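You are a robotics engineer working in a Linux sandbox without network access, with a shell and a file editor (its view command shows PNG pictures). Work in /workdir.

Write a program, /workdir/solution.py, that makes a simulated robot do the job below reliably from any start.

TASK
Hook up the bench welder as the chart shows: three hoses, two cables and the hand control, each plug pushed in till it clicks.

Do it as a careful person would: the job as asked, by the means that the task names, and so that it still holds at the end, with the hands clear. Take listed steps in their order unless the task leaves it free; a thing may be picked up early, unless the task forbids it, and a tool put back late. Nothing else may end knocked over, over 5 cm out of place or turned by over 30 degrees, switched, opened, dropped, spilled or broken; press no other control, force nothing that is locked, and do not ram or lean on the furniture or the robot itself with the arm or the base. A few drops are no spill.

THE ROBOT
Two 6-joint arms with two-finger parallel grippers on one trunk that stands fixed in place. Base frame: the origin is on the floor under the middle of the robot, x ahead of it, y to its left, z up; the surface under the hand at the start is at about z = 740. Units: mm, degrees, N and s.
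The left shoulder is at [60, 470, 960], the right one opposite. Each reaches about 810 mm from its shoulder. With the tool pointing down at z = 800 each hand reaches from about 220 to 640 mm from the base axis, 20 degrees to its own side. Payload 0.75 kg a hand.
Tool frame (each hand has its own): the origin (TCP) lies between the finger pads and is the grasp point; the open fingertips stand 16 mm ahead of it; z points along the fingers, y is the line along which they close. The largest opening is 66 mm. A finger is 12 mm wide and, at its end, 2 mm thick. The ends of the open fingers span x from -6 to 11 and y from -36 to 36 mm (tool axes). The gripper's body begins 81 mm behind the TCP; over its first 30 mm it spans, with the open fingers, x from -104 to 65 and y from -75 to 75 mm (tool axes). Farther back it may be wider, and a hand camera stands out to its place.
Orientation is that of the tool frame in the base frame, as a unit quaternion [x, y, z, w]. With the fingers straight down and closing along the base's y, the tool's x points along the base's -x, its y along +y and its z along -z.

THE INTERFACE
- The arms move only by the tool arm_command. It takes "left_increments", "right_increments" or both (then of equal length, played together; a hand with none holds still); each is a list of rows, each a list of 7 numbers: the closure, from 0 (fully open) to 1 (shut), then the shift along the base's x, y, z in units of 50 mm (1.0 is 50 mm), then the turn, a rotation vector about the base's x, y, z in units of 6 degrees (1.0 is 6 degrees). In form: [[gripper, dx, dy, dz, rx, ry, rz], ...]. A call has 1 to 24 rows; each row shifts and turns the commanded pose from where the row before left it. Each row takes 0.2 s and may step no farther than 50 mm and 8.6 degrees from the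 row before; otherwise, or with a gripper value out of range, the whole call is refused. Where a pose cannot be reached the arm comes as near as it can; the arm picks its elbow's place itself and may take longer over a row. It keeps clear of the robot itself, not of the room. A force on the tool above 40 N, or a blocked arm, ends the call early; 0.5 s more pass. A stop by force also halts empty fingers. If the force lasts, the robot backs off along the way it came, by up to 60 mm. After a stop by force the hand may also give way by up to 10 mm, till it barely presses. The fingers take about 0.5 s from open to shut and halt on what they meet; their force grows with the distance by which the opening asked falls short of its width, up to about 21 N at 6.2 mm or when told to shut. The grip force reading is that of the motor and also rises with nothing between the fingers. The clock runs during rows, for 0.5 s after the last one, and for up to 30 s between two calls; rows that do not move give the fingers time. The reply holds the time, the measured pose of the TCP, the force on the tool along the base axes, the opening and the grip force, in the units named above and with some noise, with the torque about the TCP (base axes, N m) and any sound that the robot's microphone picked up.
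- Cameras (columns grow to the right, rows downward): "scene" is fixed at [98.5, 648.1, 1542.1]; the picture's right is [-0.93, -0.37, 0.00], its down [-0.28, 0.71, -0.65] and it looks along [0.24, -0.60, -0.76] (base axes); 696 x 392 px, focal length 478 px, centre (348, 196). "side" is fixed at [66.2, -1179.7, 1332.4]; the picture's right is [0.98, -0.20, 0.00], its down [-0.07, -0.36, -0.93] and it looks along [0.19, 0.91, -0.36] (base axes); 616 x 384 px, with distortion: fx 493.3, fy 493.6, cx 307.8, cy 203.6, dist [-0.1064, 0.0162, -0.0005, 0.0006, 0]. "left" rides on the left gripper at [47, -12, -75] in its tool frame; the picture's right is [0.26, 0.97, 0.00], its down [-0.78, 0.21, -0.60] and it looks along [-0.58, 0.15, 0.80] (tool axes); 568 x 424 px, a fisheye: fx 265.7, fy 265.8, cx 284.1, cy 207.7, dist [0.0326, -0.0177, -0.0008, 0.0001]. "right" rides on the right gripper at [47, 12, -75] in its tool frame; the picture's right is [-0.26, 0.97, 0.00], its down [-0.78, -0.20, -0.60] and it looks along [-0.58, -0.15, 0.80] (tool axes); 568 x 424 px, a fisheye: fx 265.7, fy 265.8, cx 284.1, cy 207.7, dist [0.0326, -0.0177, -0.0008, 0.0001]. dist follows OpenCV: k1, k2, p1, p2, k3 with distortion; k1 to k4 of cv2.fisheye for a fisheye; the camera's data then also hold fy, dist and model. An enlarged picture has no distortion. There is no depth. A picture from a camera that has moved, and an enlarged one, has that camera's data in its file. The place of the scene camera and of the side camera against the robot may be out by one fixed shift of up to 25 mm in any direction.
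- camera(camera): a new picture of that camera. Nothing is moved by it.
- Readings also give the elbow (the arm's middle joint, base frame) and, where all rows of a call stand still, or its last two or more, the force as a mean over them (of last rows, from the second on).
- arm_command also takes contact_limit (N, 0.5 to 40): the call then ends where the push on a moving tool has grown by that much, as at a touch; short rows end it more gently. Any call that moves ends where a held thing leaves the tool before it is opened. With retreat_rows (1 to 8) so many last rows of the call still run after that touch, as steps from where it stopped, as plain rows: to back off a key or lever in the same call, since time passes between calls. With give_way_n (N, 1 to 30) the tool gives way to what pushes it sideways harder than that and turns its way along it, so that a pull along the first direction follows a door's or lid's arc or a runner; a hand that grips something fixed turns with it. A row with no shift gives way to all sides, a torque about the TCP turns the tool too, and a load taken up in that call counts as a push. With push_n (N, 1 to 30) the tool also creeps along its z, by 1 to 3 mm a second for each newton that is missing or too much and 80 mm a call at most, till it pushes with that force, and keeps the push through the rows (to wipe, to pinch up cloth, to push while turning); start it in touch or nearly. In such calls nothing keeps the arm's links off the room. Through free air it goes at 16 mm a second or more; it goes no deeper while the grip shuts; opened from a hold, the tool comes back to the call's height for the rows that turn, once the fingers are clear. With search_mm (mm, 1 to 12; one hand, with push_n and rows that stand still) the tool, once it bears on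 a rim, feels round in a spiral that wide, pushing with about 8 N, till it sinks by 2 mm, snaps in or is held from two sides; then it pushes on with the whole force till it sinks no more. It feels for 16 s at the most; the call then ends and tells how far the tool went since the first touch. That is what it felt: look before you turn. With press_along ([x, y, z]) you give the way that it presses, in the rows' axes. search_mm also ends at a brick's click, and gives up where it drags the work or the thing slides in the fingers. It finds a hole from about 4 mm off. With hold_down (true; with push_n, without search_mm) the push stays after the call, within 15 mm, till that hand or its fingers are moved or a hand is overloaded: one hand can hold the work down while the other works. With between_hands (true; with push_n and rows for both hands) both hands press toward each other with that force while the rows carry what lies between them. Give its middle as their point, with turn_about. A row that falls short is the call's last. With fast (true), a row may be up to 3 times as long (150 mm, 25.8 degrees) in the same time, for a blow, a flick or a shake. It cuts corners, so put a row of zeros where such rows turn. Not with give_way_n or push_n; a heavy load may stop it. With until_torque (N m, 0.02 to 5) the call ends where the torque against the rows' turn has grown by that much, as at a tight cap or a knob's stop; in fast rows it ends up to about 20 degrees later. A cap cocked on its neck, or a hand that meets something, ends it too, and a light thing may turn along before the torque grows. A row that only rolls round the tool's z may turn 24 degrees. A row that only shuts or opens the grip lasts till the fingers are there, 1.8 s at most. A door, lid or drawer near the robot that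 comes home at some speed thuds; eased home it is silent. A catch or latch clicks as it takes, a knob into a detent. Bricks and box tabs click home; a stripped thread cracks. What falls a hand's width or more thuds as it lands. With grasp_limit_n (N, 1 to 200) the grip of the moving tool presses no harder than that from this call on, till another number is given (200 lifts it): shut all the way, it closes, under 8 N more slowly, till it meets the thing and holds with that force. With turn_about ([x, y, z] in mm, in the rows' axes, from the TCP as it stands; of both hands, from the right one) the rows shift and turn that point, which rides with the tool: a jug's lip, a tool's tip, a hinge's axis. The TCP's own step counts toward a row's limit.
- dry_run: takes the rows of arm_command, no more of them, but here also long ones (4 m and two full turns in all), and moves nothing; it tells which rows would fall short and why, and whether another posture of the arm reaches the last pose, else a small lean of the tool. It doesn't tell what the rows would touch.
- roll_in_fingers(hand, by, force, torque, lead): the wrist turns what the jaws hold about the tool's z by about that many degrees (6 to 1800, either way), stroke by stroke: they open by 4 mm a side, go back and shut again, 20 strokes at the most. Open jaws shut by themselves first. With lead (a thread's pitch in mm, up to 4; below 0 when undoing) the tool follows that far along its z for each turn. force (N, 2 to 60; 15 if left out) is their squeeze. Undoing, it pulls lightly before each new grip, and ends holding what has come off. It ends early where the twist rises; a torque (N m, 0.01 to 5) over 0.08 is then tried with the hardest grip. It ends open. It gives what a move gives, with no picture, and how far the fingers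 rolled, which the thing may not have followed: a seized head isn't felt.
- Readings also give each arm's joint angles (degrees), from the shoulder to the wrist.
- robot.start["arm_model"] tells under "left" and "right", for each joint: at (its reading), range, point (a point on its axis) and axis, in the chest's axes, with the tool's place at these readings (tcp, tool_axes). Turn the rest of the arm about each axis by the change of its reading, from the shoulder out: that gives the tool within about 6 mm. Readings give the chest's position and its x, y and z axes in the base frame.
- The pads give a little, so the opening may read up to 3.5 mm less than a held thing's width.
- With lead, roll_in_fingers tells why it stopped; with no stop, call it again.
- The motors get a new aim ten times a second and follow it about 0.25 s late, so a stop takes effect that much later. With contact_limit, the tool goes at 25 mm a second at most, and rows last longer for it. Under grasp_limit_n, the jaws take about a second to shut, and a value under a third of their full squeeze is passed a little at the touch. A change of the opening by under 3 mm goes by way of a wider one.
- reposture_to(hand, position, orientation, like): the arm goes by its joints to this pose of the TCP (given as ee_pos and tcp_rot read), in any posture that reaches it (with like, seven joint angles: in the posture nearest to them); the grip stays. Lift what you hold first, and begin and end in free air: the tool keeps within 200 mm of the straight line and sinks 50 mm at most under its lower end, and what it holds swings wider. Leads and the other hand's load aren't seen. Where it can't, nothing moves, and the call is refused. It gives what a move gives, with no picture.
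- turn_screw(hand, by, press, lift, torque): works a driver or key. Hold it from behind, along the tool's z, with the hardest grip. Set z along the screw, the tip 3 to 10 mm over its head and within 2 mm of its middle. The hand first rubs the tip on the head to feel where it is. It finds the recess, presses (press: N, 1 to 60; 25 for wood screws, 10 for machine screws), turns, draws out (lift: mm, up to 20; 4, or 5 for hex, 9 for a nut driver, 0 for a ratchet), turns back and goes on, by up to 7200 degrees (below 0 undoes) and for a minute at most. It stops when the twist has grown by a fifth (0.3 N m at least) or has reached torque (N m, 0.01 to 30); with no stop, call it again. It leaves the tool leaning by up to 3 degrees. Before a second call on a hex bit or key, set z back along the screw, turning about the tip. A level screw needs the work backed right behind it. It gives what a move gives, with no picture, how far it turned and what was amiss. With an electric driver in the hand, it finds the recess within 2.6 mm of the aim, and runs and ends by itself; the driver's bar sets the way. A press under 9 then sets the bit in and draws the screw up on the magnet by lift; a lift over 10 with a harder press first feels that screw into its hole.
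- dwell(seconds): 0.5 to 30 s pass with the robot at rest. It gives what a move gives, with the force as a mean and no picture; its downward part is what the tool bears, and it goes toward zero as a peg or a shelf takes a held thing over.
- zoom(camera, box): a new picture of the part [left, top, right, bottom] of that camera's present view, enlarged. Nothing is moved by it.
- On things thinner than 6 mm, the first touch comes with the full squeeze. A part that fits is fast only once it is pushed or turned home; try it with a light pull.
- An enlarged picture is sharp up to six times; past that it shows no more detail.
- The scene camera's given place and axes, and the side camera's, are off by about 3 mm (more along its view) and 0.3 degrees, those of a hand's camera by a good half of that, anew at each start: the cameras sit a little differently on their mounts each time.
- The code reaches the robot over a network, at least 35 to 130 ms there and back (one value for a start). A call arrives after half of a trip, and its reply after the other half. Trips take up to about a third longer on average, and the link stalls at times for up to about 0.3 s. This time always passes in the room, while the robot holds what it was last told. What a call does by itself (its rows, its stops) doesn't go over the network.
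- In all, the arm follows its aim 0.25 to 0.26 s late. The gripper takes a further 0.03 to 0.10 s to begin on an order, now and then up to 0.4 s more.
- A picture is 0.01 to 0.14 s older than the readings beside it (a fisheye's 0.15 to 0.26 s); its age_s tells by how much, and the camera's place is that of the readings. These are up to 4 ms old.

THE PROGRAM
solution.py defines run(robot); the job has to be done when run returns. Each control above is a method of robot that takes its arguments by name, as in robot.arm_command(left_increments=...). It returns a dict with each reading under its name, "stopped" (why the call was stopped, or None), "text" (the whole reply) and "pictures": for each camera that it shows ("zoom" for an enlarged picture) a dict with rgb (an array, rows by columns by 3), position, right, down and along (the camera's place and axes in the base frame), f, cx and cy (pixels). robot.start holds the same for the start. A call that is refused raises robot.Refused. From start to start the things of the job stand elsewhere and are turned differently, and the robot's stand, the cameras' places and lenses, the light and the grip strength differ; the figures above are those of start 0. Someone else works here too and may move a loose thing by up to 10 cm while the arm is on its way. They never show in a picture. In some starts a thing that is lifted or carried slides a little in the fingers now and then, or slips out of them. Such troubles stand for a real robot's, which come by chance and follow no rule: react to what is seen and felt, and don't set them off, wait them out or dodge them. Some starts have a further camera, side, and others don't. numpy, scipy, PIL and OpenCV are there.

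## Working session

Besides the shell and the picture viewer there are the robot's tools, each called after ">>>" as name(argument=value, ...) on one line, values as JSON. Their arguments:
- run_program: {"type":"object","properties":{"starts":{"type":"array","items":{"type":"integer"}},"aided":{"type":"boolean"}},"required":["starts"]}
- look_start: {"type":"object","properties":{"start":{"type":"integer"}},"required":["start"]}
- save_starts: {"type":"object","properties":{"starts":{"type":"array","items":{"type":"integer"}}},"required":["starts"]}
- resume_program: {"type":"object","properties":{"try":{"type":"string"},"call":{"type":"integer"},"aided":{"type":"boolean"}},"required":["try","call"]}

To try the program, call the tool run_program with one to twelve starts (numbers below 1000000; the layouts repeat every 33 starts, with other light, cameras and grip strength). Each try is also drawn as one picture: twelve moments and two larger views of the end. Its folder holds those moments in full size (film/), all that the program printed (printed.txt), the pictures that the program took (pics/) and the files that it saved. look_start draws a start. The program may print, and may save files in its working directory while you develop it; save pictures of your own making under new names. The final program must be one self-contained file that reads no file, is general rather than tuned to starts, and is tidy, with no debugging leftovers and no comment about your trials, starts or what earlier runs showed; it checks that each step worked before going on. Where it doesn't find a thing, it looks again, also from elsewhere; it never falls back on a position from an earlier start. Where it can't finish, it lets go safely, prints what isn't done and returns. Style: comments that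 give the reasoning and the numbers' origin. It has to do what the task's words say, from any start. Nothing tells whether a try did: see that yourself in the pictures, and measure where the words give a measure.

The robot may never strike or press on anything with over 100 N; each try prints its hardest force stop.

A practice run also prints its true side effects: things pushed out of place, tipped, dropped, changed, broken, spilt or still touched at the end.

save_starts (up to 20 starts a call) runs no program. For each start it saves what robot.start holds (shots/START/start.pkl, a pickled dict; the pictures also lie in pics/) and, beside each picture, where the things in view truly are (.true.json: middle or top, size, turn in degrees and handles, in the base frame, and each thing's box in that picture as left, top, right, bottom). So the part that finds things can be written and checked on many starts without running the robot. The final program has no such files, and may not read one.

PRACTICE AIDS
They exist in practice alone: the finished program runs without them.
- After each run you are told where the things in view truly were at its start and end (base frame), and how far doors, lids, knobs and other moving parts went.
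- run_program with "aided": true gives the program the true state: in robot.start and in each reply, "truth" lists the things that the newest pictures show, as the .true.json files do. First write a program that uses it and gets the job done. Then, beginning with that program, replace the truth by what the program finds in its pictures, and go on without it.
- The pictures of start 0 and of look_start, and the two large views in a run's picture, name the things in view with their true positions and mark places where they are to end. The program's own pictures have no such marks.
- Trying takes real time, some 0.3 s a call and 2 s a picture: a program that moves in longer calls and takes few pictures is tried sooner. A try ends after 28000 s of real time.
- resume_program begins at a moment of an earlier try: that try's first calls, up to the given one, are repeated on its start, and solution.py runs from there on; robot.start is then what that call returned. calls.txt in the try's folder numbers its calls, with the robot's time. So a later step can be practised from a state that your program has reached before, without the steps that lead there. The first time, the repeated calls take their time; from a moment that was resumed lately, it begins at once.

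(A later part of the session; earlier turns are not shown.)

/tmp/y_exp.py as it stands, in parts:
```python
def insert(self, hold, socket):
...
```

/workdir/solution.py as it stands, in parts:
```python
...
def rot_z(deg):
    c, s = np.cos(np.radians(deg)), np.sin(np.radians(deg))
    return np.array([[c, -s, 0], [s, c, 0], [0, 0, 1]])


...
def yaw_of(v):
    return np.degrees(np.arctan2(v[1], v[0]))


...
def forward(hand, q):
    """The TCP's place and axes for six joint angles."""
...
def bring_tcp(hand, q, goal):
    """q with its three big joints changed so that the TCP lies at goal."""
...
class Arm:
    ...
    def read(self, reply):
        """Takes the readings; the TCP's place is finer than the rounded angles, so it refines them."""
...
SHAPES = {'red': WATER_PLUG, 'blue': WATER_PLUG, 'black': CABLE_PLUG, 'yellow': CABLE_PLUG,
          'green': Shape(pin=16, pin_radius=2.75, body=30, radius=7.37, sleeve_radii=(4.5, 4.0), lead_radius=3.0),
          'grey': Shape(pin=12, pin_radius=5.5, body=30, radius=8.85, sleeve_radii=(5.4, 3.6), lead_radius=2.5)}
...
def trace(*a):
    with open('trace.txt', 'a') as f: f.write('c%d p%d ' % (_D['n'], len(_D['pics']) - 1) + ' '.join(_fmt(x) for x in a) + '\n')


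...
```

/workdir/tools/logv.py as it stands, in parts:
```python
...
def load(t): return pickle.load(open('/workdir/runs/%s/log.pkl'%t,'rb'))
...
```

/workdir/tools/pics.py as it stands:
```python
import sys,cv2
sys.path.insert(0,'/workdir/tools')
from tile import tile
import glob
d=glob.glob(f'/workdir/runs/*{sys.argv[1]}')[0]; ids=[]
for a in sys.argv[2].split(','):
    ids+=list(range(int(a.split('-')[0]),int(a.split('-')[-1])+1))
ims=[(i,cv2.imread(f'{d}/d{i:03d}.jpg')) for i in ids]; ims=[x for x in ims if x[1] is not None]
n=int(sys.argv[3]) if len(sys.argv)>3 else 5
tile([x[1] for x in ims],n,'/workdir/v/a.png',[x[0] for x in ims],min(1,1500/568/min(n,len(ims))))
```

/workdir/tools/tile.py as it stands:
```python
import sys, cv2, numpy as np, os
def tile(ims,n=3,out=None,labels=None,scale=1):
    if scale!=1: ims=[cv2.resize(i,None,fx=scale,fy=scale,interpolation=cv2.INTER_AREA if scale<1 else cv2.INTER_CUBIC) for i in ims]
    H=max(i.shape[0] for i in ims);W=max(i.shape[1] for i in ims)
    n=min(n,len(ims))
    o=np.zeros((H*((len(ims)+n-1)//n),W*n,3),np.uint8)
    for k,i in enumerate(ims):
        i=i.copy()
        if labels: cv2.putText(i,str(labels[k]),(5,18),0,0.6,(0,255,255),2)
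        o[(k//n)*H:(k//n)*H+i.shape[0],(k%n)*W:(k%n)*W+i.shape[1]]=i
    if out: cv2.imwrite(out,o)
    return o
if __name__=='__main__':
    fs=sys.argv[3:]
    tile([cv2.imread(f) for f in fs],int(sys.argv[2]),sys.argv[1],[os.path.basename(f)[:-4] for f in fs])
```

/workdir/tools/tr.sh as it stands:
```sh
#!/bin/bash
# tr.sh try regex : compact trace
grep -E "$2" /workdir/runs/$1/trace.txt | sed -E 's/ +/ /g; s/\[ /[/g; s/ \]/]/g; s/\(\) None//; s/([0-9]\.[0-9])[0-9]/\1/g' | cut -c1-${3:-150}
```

```bash
cd /workdir; cat src/a_kin.py src/b_arm.py src/x_dev.py; sed -n 1,50p src/f_plug.py
```

```text
"""Hooks up the bench welder as its chart shows: three hoses, two cables and the hand control.

1. Both hand cameras look along the four units.  The sockets' rings tell where these stand, and also by how much
   the arms' readings are out.
2. Each plug is found on the table by its colour and outline, and gripped from above and behind.
3. In front of its socket, plug and ring are measured in one picture.  The pin is set into the hole and pushed
   till the microphone hears the latch click.
4. Each socket is looked at after that, and all again at the end.  A plug that is not in is tried anew.

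Lengths are in mm, angles in degrees and forces in N; places are in the base frame unless it says otherwise.
"""
import copy

import cv2
import numpy as np
from scipy.spatial.transform import Rotation

# ---------------------------------------------------------------------------
# Kinematics.  The lengths and ranges are those of the robot's arm_model.
# ---------------------------------------------------------------------------
HANDS = ('left', 'right')
SENSE = {'left': -1.0, 'right': 1.0}      # the arms' roll joints turn in mirrored senses
SHOULDER = {'left': np.array([60.0, 470.0, 960.0]), 'right': np.array([60.0, -470.0, 960.0])}
UPPER_ARM = np.array([59.5, 0.0, 300.0])
FOREARM = 300.0
WRIST_TO_TCP = 199.7
JOINT_LOW = np.array([-175.0, -104.0, 2.0, -175.0, -105.0, -175.0])
JOINT_HIGH = np.array([175.0, 70.0, 178.0, 175.0, 126.0, 175.0])
FOLDED = 170.0            # with the elbow bent some 3 degrees more, the hand meets its own shoulder
STAND = 282.0, 815.0      # with the TCP nearer and lower than this, the hand's camera meets the robot's stand
UP = np.array([0.0, 0.0, 1.0])
TCP = np.zeros(3)         # as a point of the tool


def rot_x(deg):
    c, s = np.cos(np.radians(deg)), np.sin(np.radians(deg))
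    return np.array([[1, 0, 0], [0, c, -s], [0, s, c]])


def rot_y(deg):
    c, s = np.cos(np.radians(deg)), np.sin(np.radians(deg))
    return np.array([[c, 0, s], [0, 1, 0], [-s, 0, c]])


def rot_z(deg):
    c, s = np.cos(np.radians(deg)), np.sin(np.radians(deg))
    return np.array([[c, -s, 0], [s, c, 0], [0, 0, 1]])


def turn(rotvec_deg):
    return cv2.Rodrigues(np.radians(np.asarray(rotvec_deg, float)))[0]


def turn_between(r_from, r_to):
    return Rotation.from_matrix(r_to @ r_from.T).as_rotvec(degrees=True)


def unit(v):
    return v / np.linalg.norm(v, axis=-1, keepdims=True)


def heading(yaw):
    return rot_z(yaw)[:, 0]


def yaw_of(v):
    return np.degrees(np.arctan2(v[1], v[0]))


def tool_axes(yaw, pitch, roll=0.0):
    """Fingers down, then leaned forward by pitch, rolled about the heading, turned by yaw.

    The hand camera then rides on the near side and looks ahead past the fingers."""
    return rot_z(yaw) @ rot_x(roll) @ rot_y(-pitch) @ np.diag([-1.0, 1.0, -1.0])


def forward(hand, q):
    """The TCP's place and axes for six joint angles."""
    s = SENSE[hand]
    r = rot_z(s * q[0]) @ rot_y(q[1])
    p = SHOULDER[hand] + r @ UPPER_ARM
    r = r @ rot_y(q[2])
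    p = p + FOREARM * r[:, 2]
    r = r @ rot_z(s * q[3]) @ rot_y(q[4]) @ rot_z(s * q[5])
    return p + WRIST_TO_TCP * r[:, 2], r


def place_wrist(hand, wrist):
    """The three big joints that bring the wrist's centre to a point (nan out of reach)."""
    w = wrist - SHOULDER[hand]
    out, span = np.hypot(w[0], w[1]), np.linalg.norm(w)
    upper = np.linalg.norm(UPPER_ARM)
    crank = np.degrees(np.arctan2(UPPER_ARM[0], UPPER_ARM[2]))
    if not abs(upper - FOREARM) < span < upper + FOREARM:
        return np.full(3, np.nan)
    elbow = np.degrees(np.arccos((span ** 2 - upper ** 2 - FOREARM ** 2) / (2 * upper * FOREARM)))
    lift = np.degrees(np.arccos((span ** 2 + upper ** 2 - FOREARM ** 2) / (2 * upper * span)))
    return np.array([SENSE[hand] * yaw_of(w), np.degrees(np.arctan2(out, w[2])) - lift - crank, elbow + crank])


def inverse(hand, p, r, bend=-1.0):
    """Joint angles for a pose.  bend is the sign of the wrist's pitch joint: -1 (hand bent up
    from the forearm) covers all the work at the bench within the joints' ranges."""
    s = SENSE[hand]
    big = place_wrist(hand, p - WRIST_TO_TCP * r[:, 2])
    m = (rot_z(s * big[0]) @ rot_y(big[1] + big[2])).T @ r
    wrist = np.degrees([s * np.arctan2(bend * m[1, 2], bend * m[0, 2]), bend * np.arccos(np.clip(m[2, 2], -1, 1)),
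                        s * np.arctan2(bend * m[2, 1], -bend * m[2, 0])])
    return np.r_[big, wrist]


def point_slopes(hand, q, point, joints=6):
    """How a point of the tool moves for each degree of each of the first so many joints."""
    p, r = forward(hand, q)
    poses = [forward(hand, q + step) for step in 0.01 * np.eye(6)[:joints]]
    return np.array([(p2 - p + (r2 - r) @ point) / 0.01 for p2, r2 in poses])


def bring_tcp(hand, q, goal):
    """q with its three big joints changed so that the TCP lies at goal."""
    q = np.array(q, float)
    for _ in range(8):
        miss = goal - forward(hand, q)[0]
        if np.linalg.norm(miss) < 0.01:
            break
        q[:3] += np.clip(np.linalg.lstsq(point_slopes(hand, q, TCP, 3).T, miss, rcond=None)[0], -15, 15)
    return q


def joint_margin(q):
    """Degrees to the nearest end of a joint's range (-inf out of reach)."""
    return np.min(np.minimum(q - JOINT_LOW, JOINT_HIGH - q)) if np.isfinite(q).all() else -np.inf


# ---------------------------------------------------------------------------
# One arm.  Its joints are soft and stick, so each trails its command by
#     lag = sag + (way it last turned) * play.
# Both terms are learnt from every move (a Kalman filter for each joint) and are
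# added to the next command.  The readings are the motors': the true angles are
# the readings plus an offset that the cameras find (see Bench).
# ---------------------------------------------------------------------------
FULL_OPENING = 66.0
AIM_SCATTER = np.array([0.14, 0.13, 0.12, 0.5, 0.2, 0.5])      # how unevenly each joint comes to rest
GIVE = np.array([0.8, 0.21, 0.2, 0.9, 0.4, 1.0])               # degrees that each joint yields per N m


class Setback(Exception):
    """A step didn't work out; the plug in hand is tried anew."""


class Arm:
    def __init__(self, robot, hand):
        self.robot, self.hand = robot, hand
        self.offset = np.zeros(6)
        self.closure = 0.0
        self.sounds = []
        self.way = np.zeros(6)
        # Sag and play to begin with: gravity loads the shoulder and the elbow, which also stick the most.
        self.lag = np.array([[0.0, 0.17], [-0.7, 0.5], [-0.3, 0.4], [0.0, 0.35], [0.0, 0.25], [0.0, 0.25]])
        self.lag_cov = np.tile(np.diag([0.4 ** 2, 0.08 ** 2]), (6, 1, 1))
        self.read(robot.start)
        self.aim = self.q.copy()
        first = robot.start['pictures'][hand]
        p, r = forward(hand, self.q)
        axes = Rotation.from_matrix(np.c_[first['right'], first['down'], first['along']]).as_matrix()
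        self.mount = r.T @ (first['position'] - p), r.T @ axes
        self.mount_error = np.zeros(6)
        self.lens = first['f'], np.array([first['cx'], first['cy']]), np.array(first['rgb'].shape[1::-1])

    def read(self, reply):
        """Takes the readings; the TCP's place is finer than the rounded angles, so it refines them."""
        hand = self.hand
        angles = np.delete(np.array(reply[hand + '_joint angles'], float), 2)
        self.q = bring_tcp(hand, angles, np.array(reply[hand + '_ee_pos'], float))
        self.opening = reply[hand + '_opening']
        self.force = np.array(reply.get(hand + '_mean force', reply[hand + '_contact_force']))  #DEV
        self.stopped = bool(reply['stopped']) or any('out of reach' in key for key in reply)      # either ends a call
        if reply.get('heard'):
            self.sounds.append(str(reply['heard']))

    def heard(self, sound):
        """How often a sound came while this arm was at work: a latch snaps as it takes and pops as it lets go."""
        return sum(sound in heard for heard in self.sounds)

    def pose(self):
        """The TCP's true place and axes, as well as they are known."""
        return forward(self.hand, self.q + self.offset)

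    def where(self, point=TCP):
        p, r = self.pose()
        return p + r @ point

    def camera(self, q):
        """The true place and axes of the hand's camera at the readings q."""
        p, r = forward(self.hand, q + self.offset)
        return p + r @ (self.mount[0] + self.mount_error[:3]), r @ turn(self.mount_error[3:]) @ self.mount[1]

    def fingers(self):
        """The corners of the two wedge-shaped fingers, first the one on the camera's side."""
        p, r = self.pose()
        wedge = np.array([(x, y + self.opening / 2 + 0.5, z) for xs, ys, z in
                          (((-6, 10.5), (0, 3), 16), ((-12, 18), (2, 28), -45)) for x in xs for y in ys])
        return [p + wedge * [1, side * SENSE[self.hand], 1] @ r.T for side in (1, -1)]

    def picture(self, points, masked=2):
        """An enlarged picture that takes in the given points, as far as they lie within 42 degrees of its axis."""
        place, axes = self.camera(self.q)
        f, centre, size = self.lens
        c = (points - place) @ axes
        pixels = f * np.arctan2(np.hypot(c[:, 0], c[:, 1]), c[:, 2])[:, None] * unit(c[:, :2])
        pixels = np.clip(centre + np.clip(pixels, -195, 195), 0, size)
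        low = np.minimum(pixels.min(0), size - 100)
        box = [int(v) for v in (*low, *np.maximum(pixels.max(0), low + 100))]
        view = View(self.robot.zoom(camera=self.hand, box=box)['pictures']['zoom'], place, axes)
        for finger in self.fingers()[:masked]:
            view.cover(finger)
        dev_picture(self, view)  #DEV
        return view

    def play_rows(self, aims, still):
        """Commands a series of joint angles, one row each, and then holds the last for so many rows."""
        aims = list(aims) + [aims[-1]] * still
        while aims:
            rows, (p0, r0) = [], forward(self.hand, self.aim)
            for p, r in (forward(self.hand, aim) for aim in aims[:24]):
                rows.append([self.closure, *map(float, (p - p0) / 50), *map(float, turn_between(r0, r) / 6)])
                p0, r0 = p, r
            self.read(self.robot.arm_command(**{self.hand + '_increments': rows}))
            if self.stopped:
                # The command is now about the measured pose; what it is off by is learnt as part of the sag.
                self.aim = self.q.copy()
                self.lag_cov[:, 0, 0] += 0.4 ** 2
                raise Setback('the arm was stopped')
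            self.aim, aims = aims[:24][-1], aims[24:]

    def aim_for(self, goal, start):
        """The command that brings the joints from start to goal."""
        change = goal - start
        # A joint with next to nothing to do is parked inside its play, where it sticks.
        self.way = np.where(np.abs(change) > 0.4 * AIM_SCATTER, np.sign(change), 0.0)
        return goal + self.lag[:, 0] + self.way * self.lag[:, 1]

    def follow(self, path, speed=10.0, still=1, free=True):
        """Goes through a list of joint readings at speed mm a row; free says that nothing will be touched."""
        if not np.isfinite(path).all():
            raise Setback('the place is out of reach')
        start, aims = self.q.copy(), [self.aim]
        for last, goal in zip([start] + path, path):
            aims += self.line(aims[-1], self.aim_for(goal, last), speed)
        self.play_rows(aims[1:], still)
        if free:
            self.learn(np.abs(self.q - start).max())

    def relax(self):
        """Stays where it is, but stops pressing."""
        self.follow([self.q], 25.0, free=False)

    def press(self, goal, point, forces):
        """Goes for the readings goal and, at a point of the tool, pushes with each of the forces in turn.

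        The waist is four times as soft as the elbow, so merely aiming too deep would push askew
        and jam a pin.  Instead each joint's aim leads by what it yields under its share of the force."""
        levers = point_slopes(self.hand, goal + self.offset, point) / 1000 / np.radians(1)       # in m
        unloaded, aims = self.aim_for(goal, self.q), [self.aim]
        for force in forces:
            aims += self.line(aims[-1], unloaded + GIVE * (levers @ force), 12.0)
        self.play_rows(aims[1:], 2)

    def line(self, q0, q1, speed):
        """Rows from q0 to q1: the wrist's joints turn evenly, which is safe near its singularity."""
        (p0, r0), (p1, r1) = forward(self.hand, q0), forward(self.hand, q1)
        count = int(max(np.linalg.norm(p1 - p0) / speed, np.linalg.norm(turn_between(r0, r1)) / 6,
                        np.abs(q1 - q0).max() / 10)) + 1
        while True:
            aims = [bring_tcp(self.hand, q0 + t * (q1 - q0), p0 + t * (p1 - p0)) for t in np.arange(1, count) / count]
            aims = [self.clear_of_body(aim) for aim in aims + [q1]]
            # A row may turn by 8.6 degrees at most.
            axes = [r0] + [forward(self.hand, q)[1] for q in aims]
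            if max(np.linalg.norm(turn_between(a, b)) for a, b in zip(axes, axes[1:])) < 8 or count > 99:
                return aims
            count += 1 + count // 4

    def clear_of_body(self, q):
        """The nearest aim that the robot will follow: it cuts a call short where the arm would meet its own body."""
        x, y, z = forward(self.hand, q)[0]
        nearest = STAND[0] - max(0, z - STAND[1])
        q = bring_tcp(self.hand, q, np.array([max(x, nearest), y, z]))
        q[2] = min(q[2], FOLDED)
        return q

    def learn(self, travel):
        """Updates sag and play from where the joints came to rest, leaving out any that was held back."""
        self.lag_cov[:, 0, 0] += (0.01 * travel) ** 2 + 0.01 ** 2      # the sag changes with the posture
        self.lag_cov[:, 1, 1] += (0.002 * travel) ** 2
        for i in np.flatnonzero(self.way * (np.abs(self.aim - self.q) < 3)):
            h = np.array([1.0, self.way[i]])
            gain = self.lag_cov[i] @ h / (h @ self.lag_cov[i] @ h + AIM_SCATTER[i] ** 2)
            self.lag[i] += gain * (self.aim[i] - self.q[i] - h @ self.lag[i])
            self.lag_cov[i] -= np.outer(gain, h @ self.lag_cov[i])
        self.lag[:, 1] = np.clip(self.lag[:, 1], 0.1, 1.2)

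    def joints_for(self, goal, axes, point=TCP):
        """The readings at which a point of the tool truly lies at goal."""
        return inverse(self.hand, goal - axes @ point, axes) - self.offset

    def nudge(self, goal, axes, speed=10.0, free=True):
        """Straight to a true pose of the TCP."""
        self.follow([self.joints_for(goal, axes)], speed, free=free)

    def grip(self, opening):
        """Opens or shuts the fingers; three rows and the call's pause give them the time."""
        self.closure = float(np.clip(1 - opening / FULL_OPENING, 0, 1))
        self.play_rows([self.aim], 3)

    def reposture(self, q):
        """To the readings q by the robot's own joint move, which also makes the commanded pose known."""
        p, r = forward(self.hand, q)
        like = [float(a) for a in np.insert(q, 2, 0.0)]
        self.read(self.robot.reposture_to(hand=self.hand, position=p.tolist(), like=like,
                                          orientation=Rotation.from_matrix(r).as_quat().tolist()))
        self.aim = self.q.copy() if self.stopped else q.copy()


import pickle, traceback, time
np.set_printoptions(precision=2, suppress=True, linewidth=250)
_D = dict(n=0, pics=[], im=None, calls=[], truth=None)


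def _fmt(x):
    if isinstance(x, (float, np.floating)): return '%.2f' % x
    if isinstance(x, (list, tuple)): return '(' + ' '.join(_fmt(v) for v in x) + ')'
    return str(x)


def trace(*a):
    with open('trace.txt', 'a') as f: f.write('c%d p%d ' % (_D['n'], len(_D['pics']) - 1) + ' '.join(_fmt(x) for x in a) + '\n')


def _dots(px, col):
    im = _D['im']
    for p in px.reshape(-1, 2):
        if np.abs(p).max() < 5000: cv2.circle(im, (int(p[0] * 8), int(p[1] * 8)), 7, col, -1, cv2.LINE_AA, 3)
    cv2.imwrite('d%03d.jpg' % (len(_D['pics']) - 1), im)


def dev_picture(arm, view):
    _D['pics'].append(dict(n=_D['n'], hand=arm.hand, q=arm.q.copy(), opening=arm.opening, offset=arm.offset.copy(), mount=arm.mount,
                           mount_error=arm.mount_error.copy(), truth=_D['truth'], fits=[], covered=cv2.imencode('.png', view.covered)[1],
                           pic=dict(png=cv2.imencode('.png', view.rgb.astype(np.uint8))[1], f=view.f, cx=view.centre[0] + .5, cy=view.centre[1] + .5)))
    _D['im'] = np.ascontiguousarray((255 * (view.rgb[..., ::-1] / 255) ** 0.75).astype(np.uint8))
    _dots(np.zeros((0, 2)), 0)


def dev_plug(view, shape, front, axis, support):
    A = plug_axes(axis); px = view.project(front + shape.outline((view.place - front) @ A)[0] @ A.T)
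    _D['pics'][-1]['fits'].append(('plug', [k for k, v in SHAPES.items() if v is shape][0], view.place, view.axes, front, axis, support))
    cv2.putText(_D['im'], 'plug %.2f' % support, (400, 25), 0, 0.8, (0, 255, 255), 2)
    _dots(px[view.shows(px)], (255, 255, 0))


def dev_ring(view, middle, inward, rim):
    px = view.project(middle + RING * circle(90) @ np.array([np.cross(UP, inward), UP]))
    _D['pics'][-1]['fits'].append(('ring', view.place, view.axes, middle, inward, rim))
    cv2.putText(_D['im'], 'ring %.2f' % rim, (400, 55), 0, 0.8, (0, 255, 255), 2)
    _dots(np.vstack([px[view.shows(px)], view.project(middle)]), (255, 0, 255))


class _Spy:
    def __init__(self, robot): self._r = robot; self.start = robot.start; self.Refused = robot.Refused

    def __getattr__(self, name):
        def call(**k):
            r = getattr(self._r, name)(**k); _D['n'] += 1
            if r.get('truth'): _D['truth'] = r['truth']
            _D['calls'].append((name, k, {a: b for a, b in r.items() if a not in ('pictures', 'text')}))
            if r.get('heard') or r.get('stopped'): trace('   EVENT', r.get('heard'), r.get('stopped'))
            return r
        return call


_run = run


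def run(robot):
    try:
        _run(_Spy(robot))
    except Exception:
        trace(traceback.format_exc()); print('CRASH', traceback.format_exc()[-300:])
    finally:
        pickle.dump((_D['pics'], _D['calls']), open('log.pkl', 'wb'))

# ---------------------------------------------------------------------------
# A plug is a solid of revolution.  Its pose is the middle of its body's front
# face and the axis towards the pin's tip.
# ---------------------------------------------------------------------------
class Shape:
    def __init__(self, pin, pin_radius, body, radius, sleeve_radii, lead_radius, sleeve=9.0, bevel=1.5, nose=1.2):
        self.pin, self.pin_radius, self.body, self.radius = pin, pin_radius, body, radius
        end = -body - sleeve
        self.tail = -end                      # from the body's front to where the lead begins
        self.profile = np.array([
            (pin, pin_radius - nose), (pin - nose, pin_radius), (0, pin_radius), (0, radius),
            (bevel - body, radius), (-body, radius - bevel), (-body, sleeve_radii[0]),
            (end, sleeve_radii[1]), (end, lead_radius), (end - 60, lead_radius + 2)])

    def resting_height(self, axis):
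        """The height of the body's middle when it lies on the table or, with a dipping axis, stands on its pin."""
        return TABLE + max(self.radius, self.pin_radius - (self.body / 2 + self.pin) * axis[2])

    def outline(self, eye):
        """Points of the edges that show from eye (in the plug's axes, x to the tip), and their tangents."""
        points, tangents = [], []
        for s, r in self.profile[:-2]:
            a = np.linspace(0, 2 * np.pi, int(6 * r) + 8, endpoint=False)
            points.append(np.c_[np.full_like(a, s), r * np.cos(a), r * np.sin(a)])
            tangents.append(np.c_[0 * a, -np.sin(a), np.cos(a)])
        for k in (1, 3, 6):                   # the flanks of the pin, the body and the sleeve
            (s0, r0), (s1, r1) = self.profile[k:k + 2]
            slope = (r1 - r0) / (s1 - s0)
            grazing = (r0 + slope * (eye[0] - s0)) / np.hypot(eye[1], eye[2])
            t = np.linspace(0.1, 0.9, int((s0 - s1) / 1.5))[:, None]
            for side in (-1, 1) if abs(grazing) < 1 else ():
                a = np.arctan2(eye[2], eye[1]) + side * np.arccos(grazing)
                p0, p1 = (np.array([s, r * np.cos(a), r * np.sin(a)]) for s, r in self.profile[k:k + 2])
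                points.append(p0 + t * (p1 - p0))
                tangents.append(np.tile(unit(p1 - p0), (len(t), 1)))
        points, tangents = np.concatenate(points), np.concatenate(tangents)
        ray = points[:, None] + np.linspace(0.6, 70, 90)[:, None] * unit(eye - points)[:, None]
        solid = np.interp(-ray[..., 0], -self.profile[:, 0] + 1e-6 * np.arange(10), self.profile[:, 1], 0, 0)
        seen = (np.hypot(ray[..., 1], ray[..., 2]) > solid - 0.03).all(1)
        seen |= seen.sum() < 10               # from within the lead, a fit must still have points to fail on
        return points[seen], tangents[seen]


def plug_axes(axis):
    side = unit(np.cross(UP, axis))
    return np.c_[axis, side, np.cross(axis, side)]


def moved(front, axis, change, pivot):
```

```bash
cd /workdir; cat tools/t15.py | head -60; tools/tr.sh 045_start509 '.' 170 | awk '/===== black POWER try 0/{f=1} f' | head -24; grep -h ' bench ' runs/045_start476/trace.txt | cut -c1-250; ls runs | tail -60 | tr '\n' ' '
```

```text
import glob,re,numpy as np
num=r'-?\d+\.?\d*(?:e-?\d+)?'
rows=[]
for f in sorted(glob.glob('runs/03[3-9]_*/trace.txt')+glob.glob('runs/04*/trace.txt')):
    if '038_' in f: continue
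    L=open(f).read().splitlines()
    for i,l in enumerate(L):
        if ' touch ' in l and i+1<len(L) and ' shut ' in L[i+1]:
            t=list(map(float,re.findall(num,l[l.index('['):]))); s=list(map(float,re.findall(num,L[i+1][L[i+1].index('['):])))
            c=L[i-1]; cv=list(map(float,re.findall(num,c[c.index('['):])))
            nxt=next((x for x in L[i+1:] if 'SETBACK' in x or 'snap' in x or 'lay down' in x),'')
            fit=next((x for x in L[i+1:i+4] if ' fits ' in x),'')
            fv=list(map(float,re.findall(num,fit[fit.index('['):]))) if fit else [np.nan]*14
            rows.append((t[2],f.split('/')[1],c.split()[1],c.split()[3],'z %.1f dip %.0f'%(cv[2],cv[4]),'shut z %.1f open %.1f'%(s[2],s[6]),'fit z %.1f pitch %.0f sup %.2f'%(fv[2],fv[5],fv[6]),' '.join(nxt.split()[2:9])[:34]))
z=np.array([r[0] for r in rows]); print(len(z),np.percentile(z,[1,10,50,90,95,98]))
for r in sorted(rows)[-42:]: print(*r)
print()
for r in rows:
    if r[0]<0.8 and ('badly' in r[-1] or 'came down' in r[-1] or 'hold' in r[-1]): print(*r)
c240 p50 ===== black POWER try 0 [514.7 38.5 795.]
c243 p51 plug black 0 [507.5 51.9 745.9] 51.5 -3.5 score 0.8 support 0.5 merit -0.1 lead aslant
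c243 p51 plug black 13 [505.3 50.8 746.9] 49.1 -5.6 score 0.8 support 0.4 merit -0.3 lead aslant
c243 p51 plug black 26 [511.7 57.1 756.8] 11.9 -27.2 score 0.8 support 0.4 merit -0.2 lead 
c243 p51 plug black 26 [487. 1.4 748.0] -25.1 -29.3 score 0.6 support 0.3 merit -0.6 lead aslant
c243 p51 plug black 26 [530.3 110.4 747.4] 21.0 -26.5 score 0.6 support 0.4 merit -0.4 
c246 p52 plug black 0 [492.5 -237.8 748.8] 8.4 -0.1 score 1.1 support 0.5 merit 0.1 lead aslant
c246 p52 plug black 13 [491.2 -236.3 748.0] 7.6 -4.1 score 1.0 support 0.3 merit -0.1 lead aslant
c246 p52 plug black 13 [402.5 -249.7 753.4] -174.5 -3.3 score 0.8 support 0.3 merit -0.4 lead aslant
c246 p52 plug black 13 [358.0 -245.7 751.4] 171.3 -10.1 score 0.7 support 0.2 merit -0.6 aslant
c246 p52 plug black 13 [510.6 -351.2 755.2] 93.2 -2.1 score 0.6 support 0.3 merit -0.5 aslant
c246 p52 plug black 26 [525.2 -389.4 752.1] -29.5 -26.2 score 0.9 support 0.4 merit -0.2 lead 
c246 p52 plug black 26 [442.6 -244.7 751.0] -20.6 -32.5 score 0.9 support 0.5 merit -0.1 lead 
c246 p52 plug black 26 [524.2 -75.8 754.3] 17.0 -24.8 score 0.8 support 0.5 merit -0.1 lead 
c246 p52 plug black 26 [490.0 -232.5 753.5] -9.9 -29.9 score 0.7 support 0.4 merit -0.4 lead 
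c249 p53 plug black 0 [508.8 53.0 748.] 57.5 0.4 score 0.8 support 0.4 merit -0.2 lead aslant
c249 p53 plug black 13 [505.1 51.0 747.1] 50.8 -6.5 score 0.8 support 0.4 merit -0.3 lead aslant
c249 p53 plug black 26 [472.1 23.9 757.1] -7.2 -28.8 score 0.9 support 0.4 merit -0.1 lead 
c249 p53 plug black 26 [514.5 60. 756.5] 4.0 -28.5 score 0.9 support 0.4 merit -0.2 lead 
c249 p53 plug black 26 [519.9 102.6 757.0] 10.5 -20.2 score 0.7 support 0.5 merit -0.3 lead 
c251 p54 plug black 0 [505.1 52.0 747.6] 50.6 -3.7 score 0.8 support 0.5 merit -0.0 lead aslant
c251 p54 plug black 13 [504.1 51.8 748.2] 50.2 -4.2 score 0.8 support 0.5 merit -0.2 lead aslant
c251 p54 plug black 26 [508.9 56.6 758.2] 14.0 -26.9 score 0.9 support 0.4 merit -0.2 lead 
c251 p54 plug black 26 [521.6 103.7 753.0] 13.4 -27.1 score 0.7 support 0.6 merit -0.2 
c29 p11 bench ([516.15 321.78  -0.68] [513.73  70.76  -0.45] [ 511.07 -218.86   -0.47] [ 507.94 -443.42   -0.25]) (([ 0.87  0.53 -0.01 -2.2   0.01  4.86] [-2.98 -1.23  1.85  0.05  0.15  0.01]) ([ 0.25  0.39 -0.2  -2.58  3.28 -1.83] [ 1.48  1.39 -0.99
039_start352 039_start354 039_start375 039_start385 039_start418 040_start330 040_start331 040_start332 040_start333 040_start334 040_start335 040_start336 040_start337 040_start338 040_start339 040_start340 040_start369 041_start339 041_start341 041_start345 041_start347 041_start348 041_start349 041_start350 041_start351 041_start353 041_start355 041_start356 041_start357 042_start358 042_start359 042_start360 042_start361 042_start362 042_start399 042_start402 042_start408 042_start409 042_start410 042_start420 042_start451 043_start336 043_start410 043_start435 043_start443 043_start453 043_start476 043_start509 043_start542 044_start336 044_start355 044_start410 045_start468 045_start476 045_start501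 045_start509 045_start575 045_start608 045_start641 045_start674 
```

```bash
cd /workdir; python3 tools/pics.py 045_start509 51-55,62-64 4
```

```text
(no output)
```

View /workdir/v/a.png

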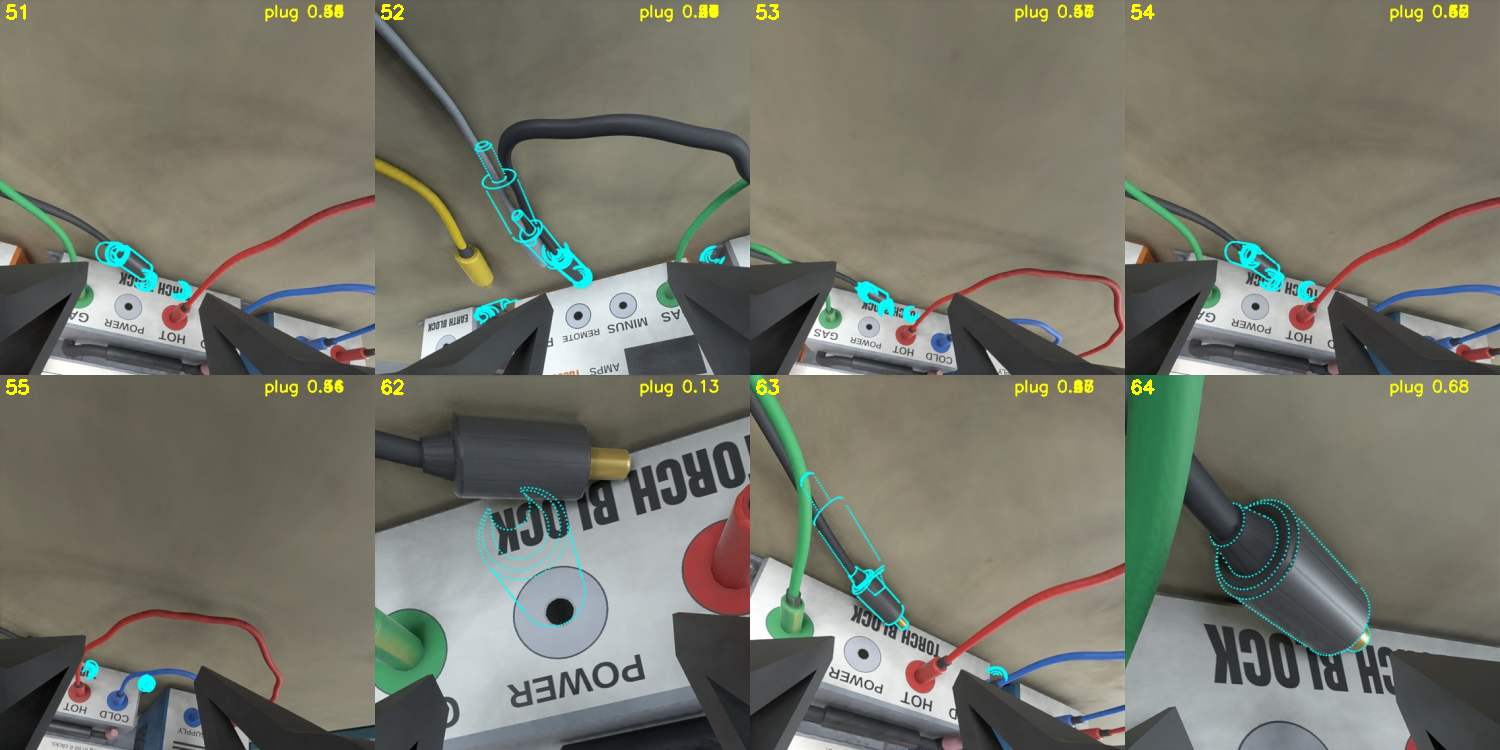

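```bash
cd /workdir; cat > tools/t16.py <<'E'
import glob,re,sys,pickle,numpy as np
sys.path.insert(0,'.')
import solution as S
num=r'-?\d+\.?\d*(?:e-?\d+)?'
def outline(opening):
    y=opening/2
    half=np.vstack([np.linspace((-6,y+3,16),(-12,y+26,-45),9),np.linspace((10.5,y+3,16),(18,y+26,-45),9),(-18,y+34,-63),(65,30,-81)])
    return np.vstack([half,half*[1,-1,1]])
rows=[]
for f in sorted(glob.glob('runs/03[3-9]_*/trace.txt')+glob.glob('runs/04*/trace.txt')):
    if '038_' in f: continue
    L=open(f).read().splitlines()
    try: pics,calls=pickle.load(open(f.replace('trace.txt','log.pkl'),'rb'))
    except Exception as e: continue
    seated={}; cur=None; yaws=None
    for i,l in enumerate(L):
        if ' bench ' in l:
            v=list(map(float,re.findall(num,l[l.index('['):]))); U=np.array(v[:12]).reshape(4,3)
        if '=====' in l:
            w=l.split(); cur=(w[3],np.array(list(map(float,re.findall(num,l[l.index('['):])))))
        if 'EVENT snap' in l and cur: seated[round(cur[1][1])]=cur
        if ' close ' in l and i+1<len(L) and 'SETBACK' not in L[i+1]:
            n=int(l.split()[0][1:]); p=int(l.split()[1][1:]); hand=pics[p]['hand']
            r=calls[n][2]
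            q=S.bring_tcp(hand,np.delete(np.array(r[hand+'_joint angles'],float),2),np.array(r[hand+'_ee_pos'],float))
            P,R=S.forward(hand,q+pics[p]['offset']); P[2]=760
            pts=P+outline(r[hand+'_opening'])@R.T
            g=np.inf
            for col,place in seated.values():
                u=U[np.argmin(np.abs(U[:,1]-place[1])-[78,145,118,65])]
                c=(pts-place)@S.rot_z(u[2]); sh=S.SHAPES[col]
                g=min(g,np.maximum.reduce([-c[:,0]-sh.tail,np.abs(c[:,1])-sh.radius,c[:,2]-sh.radius]).min())
            nxt=next((x for x in L[i+1:] if 'SETBACK' in x or 'snap' in x or 'lay down' in x),'')
            rows.append((round(g,1),f.split('/')[1],l.split()[1],l.split()[3],np.round(P[:2]),round(S.yaw_of(R[:,2])),round(r[hand+'_opening']),' '.join(nxt.split()[2:9])[:34]))
rows.sort(key=lambda r:r[0])
print(len(rows))
for r in rows[:75]: print(*r)
print()
for r in rows[75:]:
    if 'hand came' in r[-1]: print(*r)
E
python3 tools/t16.py
```

```text
1336
-7.0 045_start575 p111 black [470.  29.] 40 47 SETBACK the hand came down on some
-6.8 045_start476 p94 black [470.  32.] 37 56 SETBACK the hand came down on some
-6.8 045_start509 p67 black [464.  14.] 38 55 SETBACK the hand came down on some
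-6.6 045_start575 p105 black [468.  27.] 39 41 SETBACK the hand came down on some
-6.5 045_start476 p97 black [471.  28.] 37 47 SETBACK the hand came down on some
-6.3 045_start509 p102 black [466.  21.] 38 56 SETBACK the hand came down on some
-6.2 045_start575 p70 black [468.  20.] 40 40 SETBACK the hand came down on some
-6.1 045_start476 p62 black [470.  27.] 38 47 SETBACK the hand came down on some
-6.0 045_start509 p99 black [465.  17.] 39 41 SETBACK the hand came down on some
-5.9 045_start509 p123 black [474.  25.] 30 56 SETBACK the hand came down on some
-5.9 045_start575 p128 black [468.  34.] 40 54 SETBACK the hand came down on some
-5.6 045_start476 p111 black [468.  29.] 37 42 SETBACK the hand came down on some
-5.6 045_start575 p108 black [466.  31.] 40 56 SETBACK the hand came down on some
-5.5 045_start509 p105 black [463.  20.] 39 47 SETBACK the hand came down on some
-5.4 045_start575 p131 black [475.  35.] 39 48 SETBACK the hand came down on some
-5.3 045_start509 p64 black [471.  11.] 38 41 SETBACK the hand came down on some
-5.1 045_start476 p56 black [473.  23.] 38 41 SETBACK the hand came down on some
-5.0 045_start476 p59 black [462.  30.] 38 55 SETBACK the hand came down on some
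-4.9 045_start476 p114 black [471.  35.] 39 54 SETBACK the hand came down on some
-4.8 045_start575 p61 black [482.  42.] 42 40 SETBACK the hand came down on some
-4.3 045_start575 p73 black [456.  26.] 41 55 SETBACK the hand came down on some
-4.2 045_start476 p117 black [473.  32.] 38 48 SETBACK the hand came down on some
-4.1 045_start575 p76 black [459.  28.] 40 47 SETBACK the hand came down on some
-4.1 045_start575 p125 black [463.  28.] 39 41 SETBACK the hand came down on some
-3.6 045_start476 p47 black [483.  45.] 38 39 SETBACK the hand came down on some
-2.8 045_start674 p91 black [467. -69.] -40 43 SETBACK the fingers do not hold th
-2.7 045_start476 p91 black [467.  31.] 40 41 SETBACK the hand came down on some
-2.0 045_start509 p70 black [485.  37.] 28 52 SETBACK the hand came down on some
-0.0 045_start674 p104 black [460. -64.] -36 36 SETBACK the fingers came down on s
2.6 045_start641 p51 black [481.  50.] 37 40 EVENT snap None
3.1 045_start509 p126 black [487.  53.] 21 51 SETBACK the fingers do not hold th
3.5 041_start339 p73 grey [ 463. -181.] -17 31 EVENT snap None
3.9 040_start339 p67 grey [ 464. -179.] -16 32 SETBACK the pin does not find the
4.5 040_start335 p65 grey [ 477. -218.] -7 31 EVENT snap None
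4.5 045_start608 p47 black [482.  58.] 29 43 EVENT snap None
4.7 045_start509 p119 black [486.  49.] 26 46 SETBACK the fingers do not hold th
5.4 035_start113 p47 black [484.  53.] 23 48 EVENT snap None
7.0 034_start38 p69 grey [ 477. -219.] -7 31 EVENT snap None
7.6 039_start344 p49 black [477.  50.] 21 47 EVENT snap None
9.2 042_start420 p75 grey [ 400. -210.] -7 32 EVENT snap None
9.9 039_start336 p60 grey [ 442. -150.] -8 31 EVENT snap None
9.9 042_start402 p74 grey [ 440. -152.] -8 31 EVENT snap None
9.9 043_start443 p47 black [470.  34.] 8 36 EVENT snap None
10.4 034_start80 p47 black [469.  37.] 11 35 EVENT snap None
10.5 043_start336 p76 grey [ 437. -154.] -9 31 EVENT snap None
10.6 040_start331 p73 grey [ 445. -149.] -11 31 EVENT snap None
11.1 044_start410 p49 black [475.  38.] 9 35 EVENT snap None
11.1 045_start476 p25 red [461. 333.] 3 30 EVENT snap None
11.3 034_start28 p72 grey [ 469. -155.] 0 31 EVENT snap None
11.3 037_start303 p71 grey [ 440. -153.] -8 31 EVENT snap None
11.4 042_start358 p66 grey [ 471. -151.] 0 31 EVENT snap None
11.4 043_start476 p25 red [458. 333.] 4 30 EVENT snap None
11.5 039_start344 p25 red [461. 332.] 4 30 EVENT snap None
11.7 043_start435 p78 grey [ 439. -152.] -8 31 EVENT snap None
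11.7 043_start509 p25 red [460. 332.] 4 30 EVENT snap None
11.7 045_start608 p25 red [460. 333.] 4 29 EVENT snap None
11.8 043_start410 p25 red [459. 333.] 4 30 EVENT snap None
12.1 040_start369 p78 grey [ 438. -152.] -8 31 EVENT snap None
12.1 045_start575 p25 red [457. 334.] 4 29 EVENT snap None
12.2 043_start443 p25 red [457. 334.] 4 29 EVENT snap None
12.3 035_start113 p25 red [457. 332.] 4 29 EVENT snap None
12.3 045_start501 p73 grey [ 440. -149.] -8 31 EVENT snap None
12.5 035_start105 p108 grey [ 433. -152.] -10 32 EVENT snap None
12.5 036_start138 p72 grey [ 437. -152.] -8 32 EVENT snap None
12.5 043_start542 p49 black [468.  38.] 9 36 EVENT snap None
12.7 042_start410 p25 red [461. 334.] 4 30 EVENT snap None
12.7 045_start674 p25 red [463. 335.] 4 29 EVENT snap None
12.8 039_start354 p84 grey [ 398. -205.] -7 31 EVENT snap None
13.0 043_start542 p25 red [459. 334.] 4 30 EVENT snap None
13.1 045_start468 p71 grey [ 436. -151.] -8 31 EVENT snap None
13.2 039_start343 p39 green [510. 110.] -20 29 EVENT snap None
13.2 045_start509 p25 red [460. 333.] 4 29 EVENT snap None
13.8 034_start80 p25 red [456. 335.] 5 30 EVENT snap None
13.9 035_start112 p36 green [505. 117.] -19 29 EVENT snap None
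13.9 040_start336 p77 grey [ 438. -149.] -8 32 EVENT snap None

93.2 045_start468 p21 blue [483. 183.] -43 29 SETBACK the hand came down on some
93.3 044_start336 p22 blue [484. 182.] -44 30 SETBACK the hand came down on some
```

```bash
cd /workdir; tools/tr.sh 045_start509 '.' 170 | awk '/===== black POWER try 7/{f=1} f' | grep -v ' plug ' | head -50; python3 tools/pics.py 045_start509 117-126 4
```

```text
c502 p116 ===== black POWER try 7 [514.7 38.5 795.]
c504 p117 inspect black POWER [-10.6 0.2 -1.9] 0.2 hole [-0.1 1.5 -0.7] empty True OPEN
c506 p118 plan 111.7 left -32 6
c509 p119 close black [504.0 78.4 748.3] 59.3 0.0 support 0.6
c510 p119 down 18 [-2.8 -3.0 17.2]
c511 p119 down 7.5 [-2.7 -3.3 14.4]
c512 p119 down -1.5 [-0.7 -6.8 10.6]
c512 p119 touch [-0.7 -6.8 10.6] [-5.1 2.7 13.]
c514 p119 shut [0.5 -10.0 19.3] [-0.7 -0.0 5.6] 0.2 [29.0 0. -28.5]
c514 p119 SETBACK the fingers do not hold the plug
c517 p119 ===== black POWER try 8 [514.7 38.5 795.]
c520 p120 inspect black POWER [-8.6 0.4 -2.7] 0.2 hole [0.0 1.7 -1.2] empty True OPEN
c524 p122 plan inf left -32 0
c524 p122 plan 83.1 right -24 39.0
c527 p123 close black [501.3 75.0 749.5] 53.5 -2.1 support 0.5
c528 p123 down 18 [10.2 1.0 31.4]
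c528 p123 SETBACK the hand came down on something
c531 p123 ===== black POWER try 9 [514.7 38.5 795.]
c534 p124 inspect black POWER [-9.5 -0.3 -2.8] 0.1 hole [-1.8 -0.3 -1.7] empty True OPEN
c537 p125 plan 101.3 left -32 3
c540 p126 close black [502.8 79.0 748.6] 53.9 -2.2 support 0.7
c541 p126 down 18 [0.4 -3.8 21.6]
c542 p126 down 7.5 [-2.1 -0.1 4.4]
c543 p126 down -1.5 [0.1 -2.7 -1.3]
c543 p126 touch [0.1 -2.7 -1.3] [-7.9 9.7 3.7]
c545 p126 shut [-14.7 -14.8 -2.5] [-4.3 -2.2 -0.0] 26.8 [42.4 0. -6.9]
c545 p126 SETBACK the fingers do not hold the plug
c551 p127 inspect yellow WORK [-0.1 -0.0 -0.8] 0.7 hole [0.8 -0.9 -0.8] empty False DONE
c553 p128 inspect yellow PLUS [0.3 0.1 -0.5] 0.6 hole [-0.5 -0.9 -1.2] empty False DONE
c555 p129 inspect grey REMOTE [1.1 0.1 -0.4] 0.6 hole [-0.7 -1.1 -1.4] empty False DONE
c557 p130 inspect black MINUS [0.8 -0.2 -0.7] 0.6 hole [-0.8 -1.0 -1.3] empty False DONE
c559 p131 inspect green GAS [-1.5 0.0 -0.1] 0.7 hole [-0.9 -0.8 -1.5] empty False DONE
c561 p132 inspect green GAS [-1.8 -0.0 -0.0] 0.7 hole [-1.2 -0.6 -1.3] empty False DONE
c563 p133 inspect black POWER [-8.4 -0.4 -3.1] 0.1 hole [-1.9 -0.3 -1.7] empty True OPEN
c567 p134 inspect red HOT [-0.8 0.0 0.2] 0.6 hole [0.2 1.6 -1.2] empty False DONE
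c569 p135 inspect blue COLD [0.0 0.1 -0.0] 0.7 hole [-0.4 1.5 -1.3] empty False DONE
c571 p136 inspect blue SUPPLY [-0.5 0.0 -0.1] 0.7 hole [-0.0 1.4 -1.9] empty False DONE
c573 p137 inspect red RETURN [0.5 0.0 -0.1] 0.7 hole [-0.1 1.4 -1.6] empty False DONE
```

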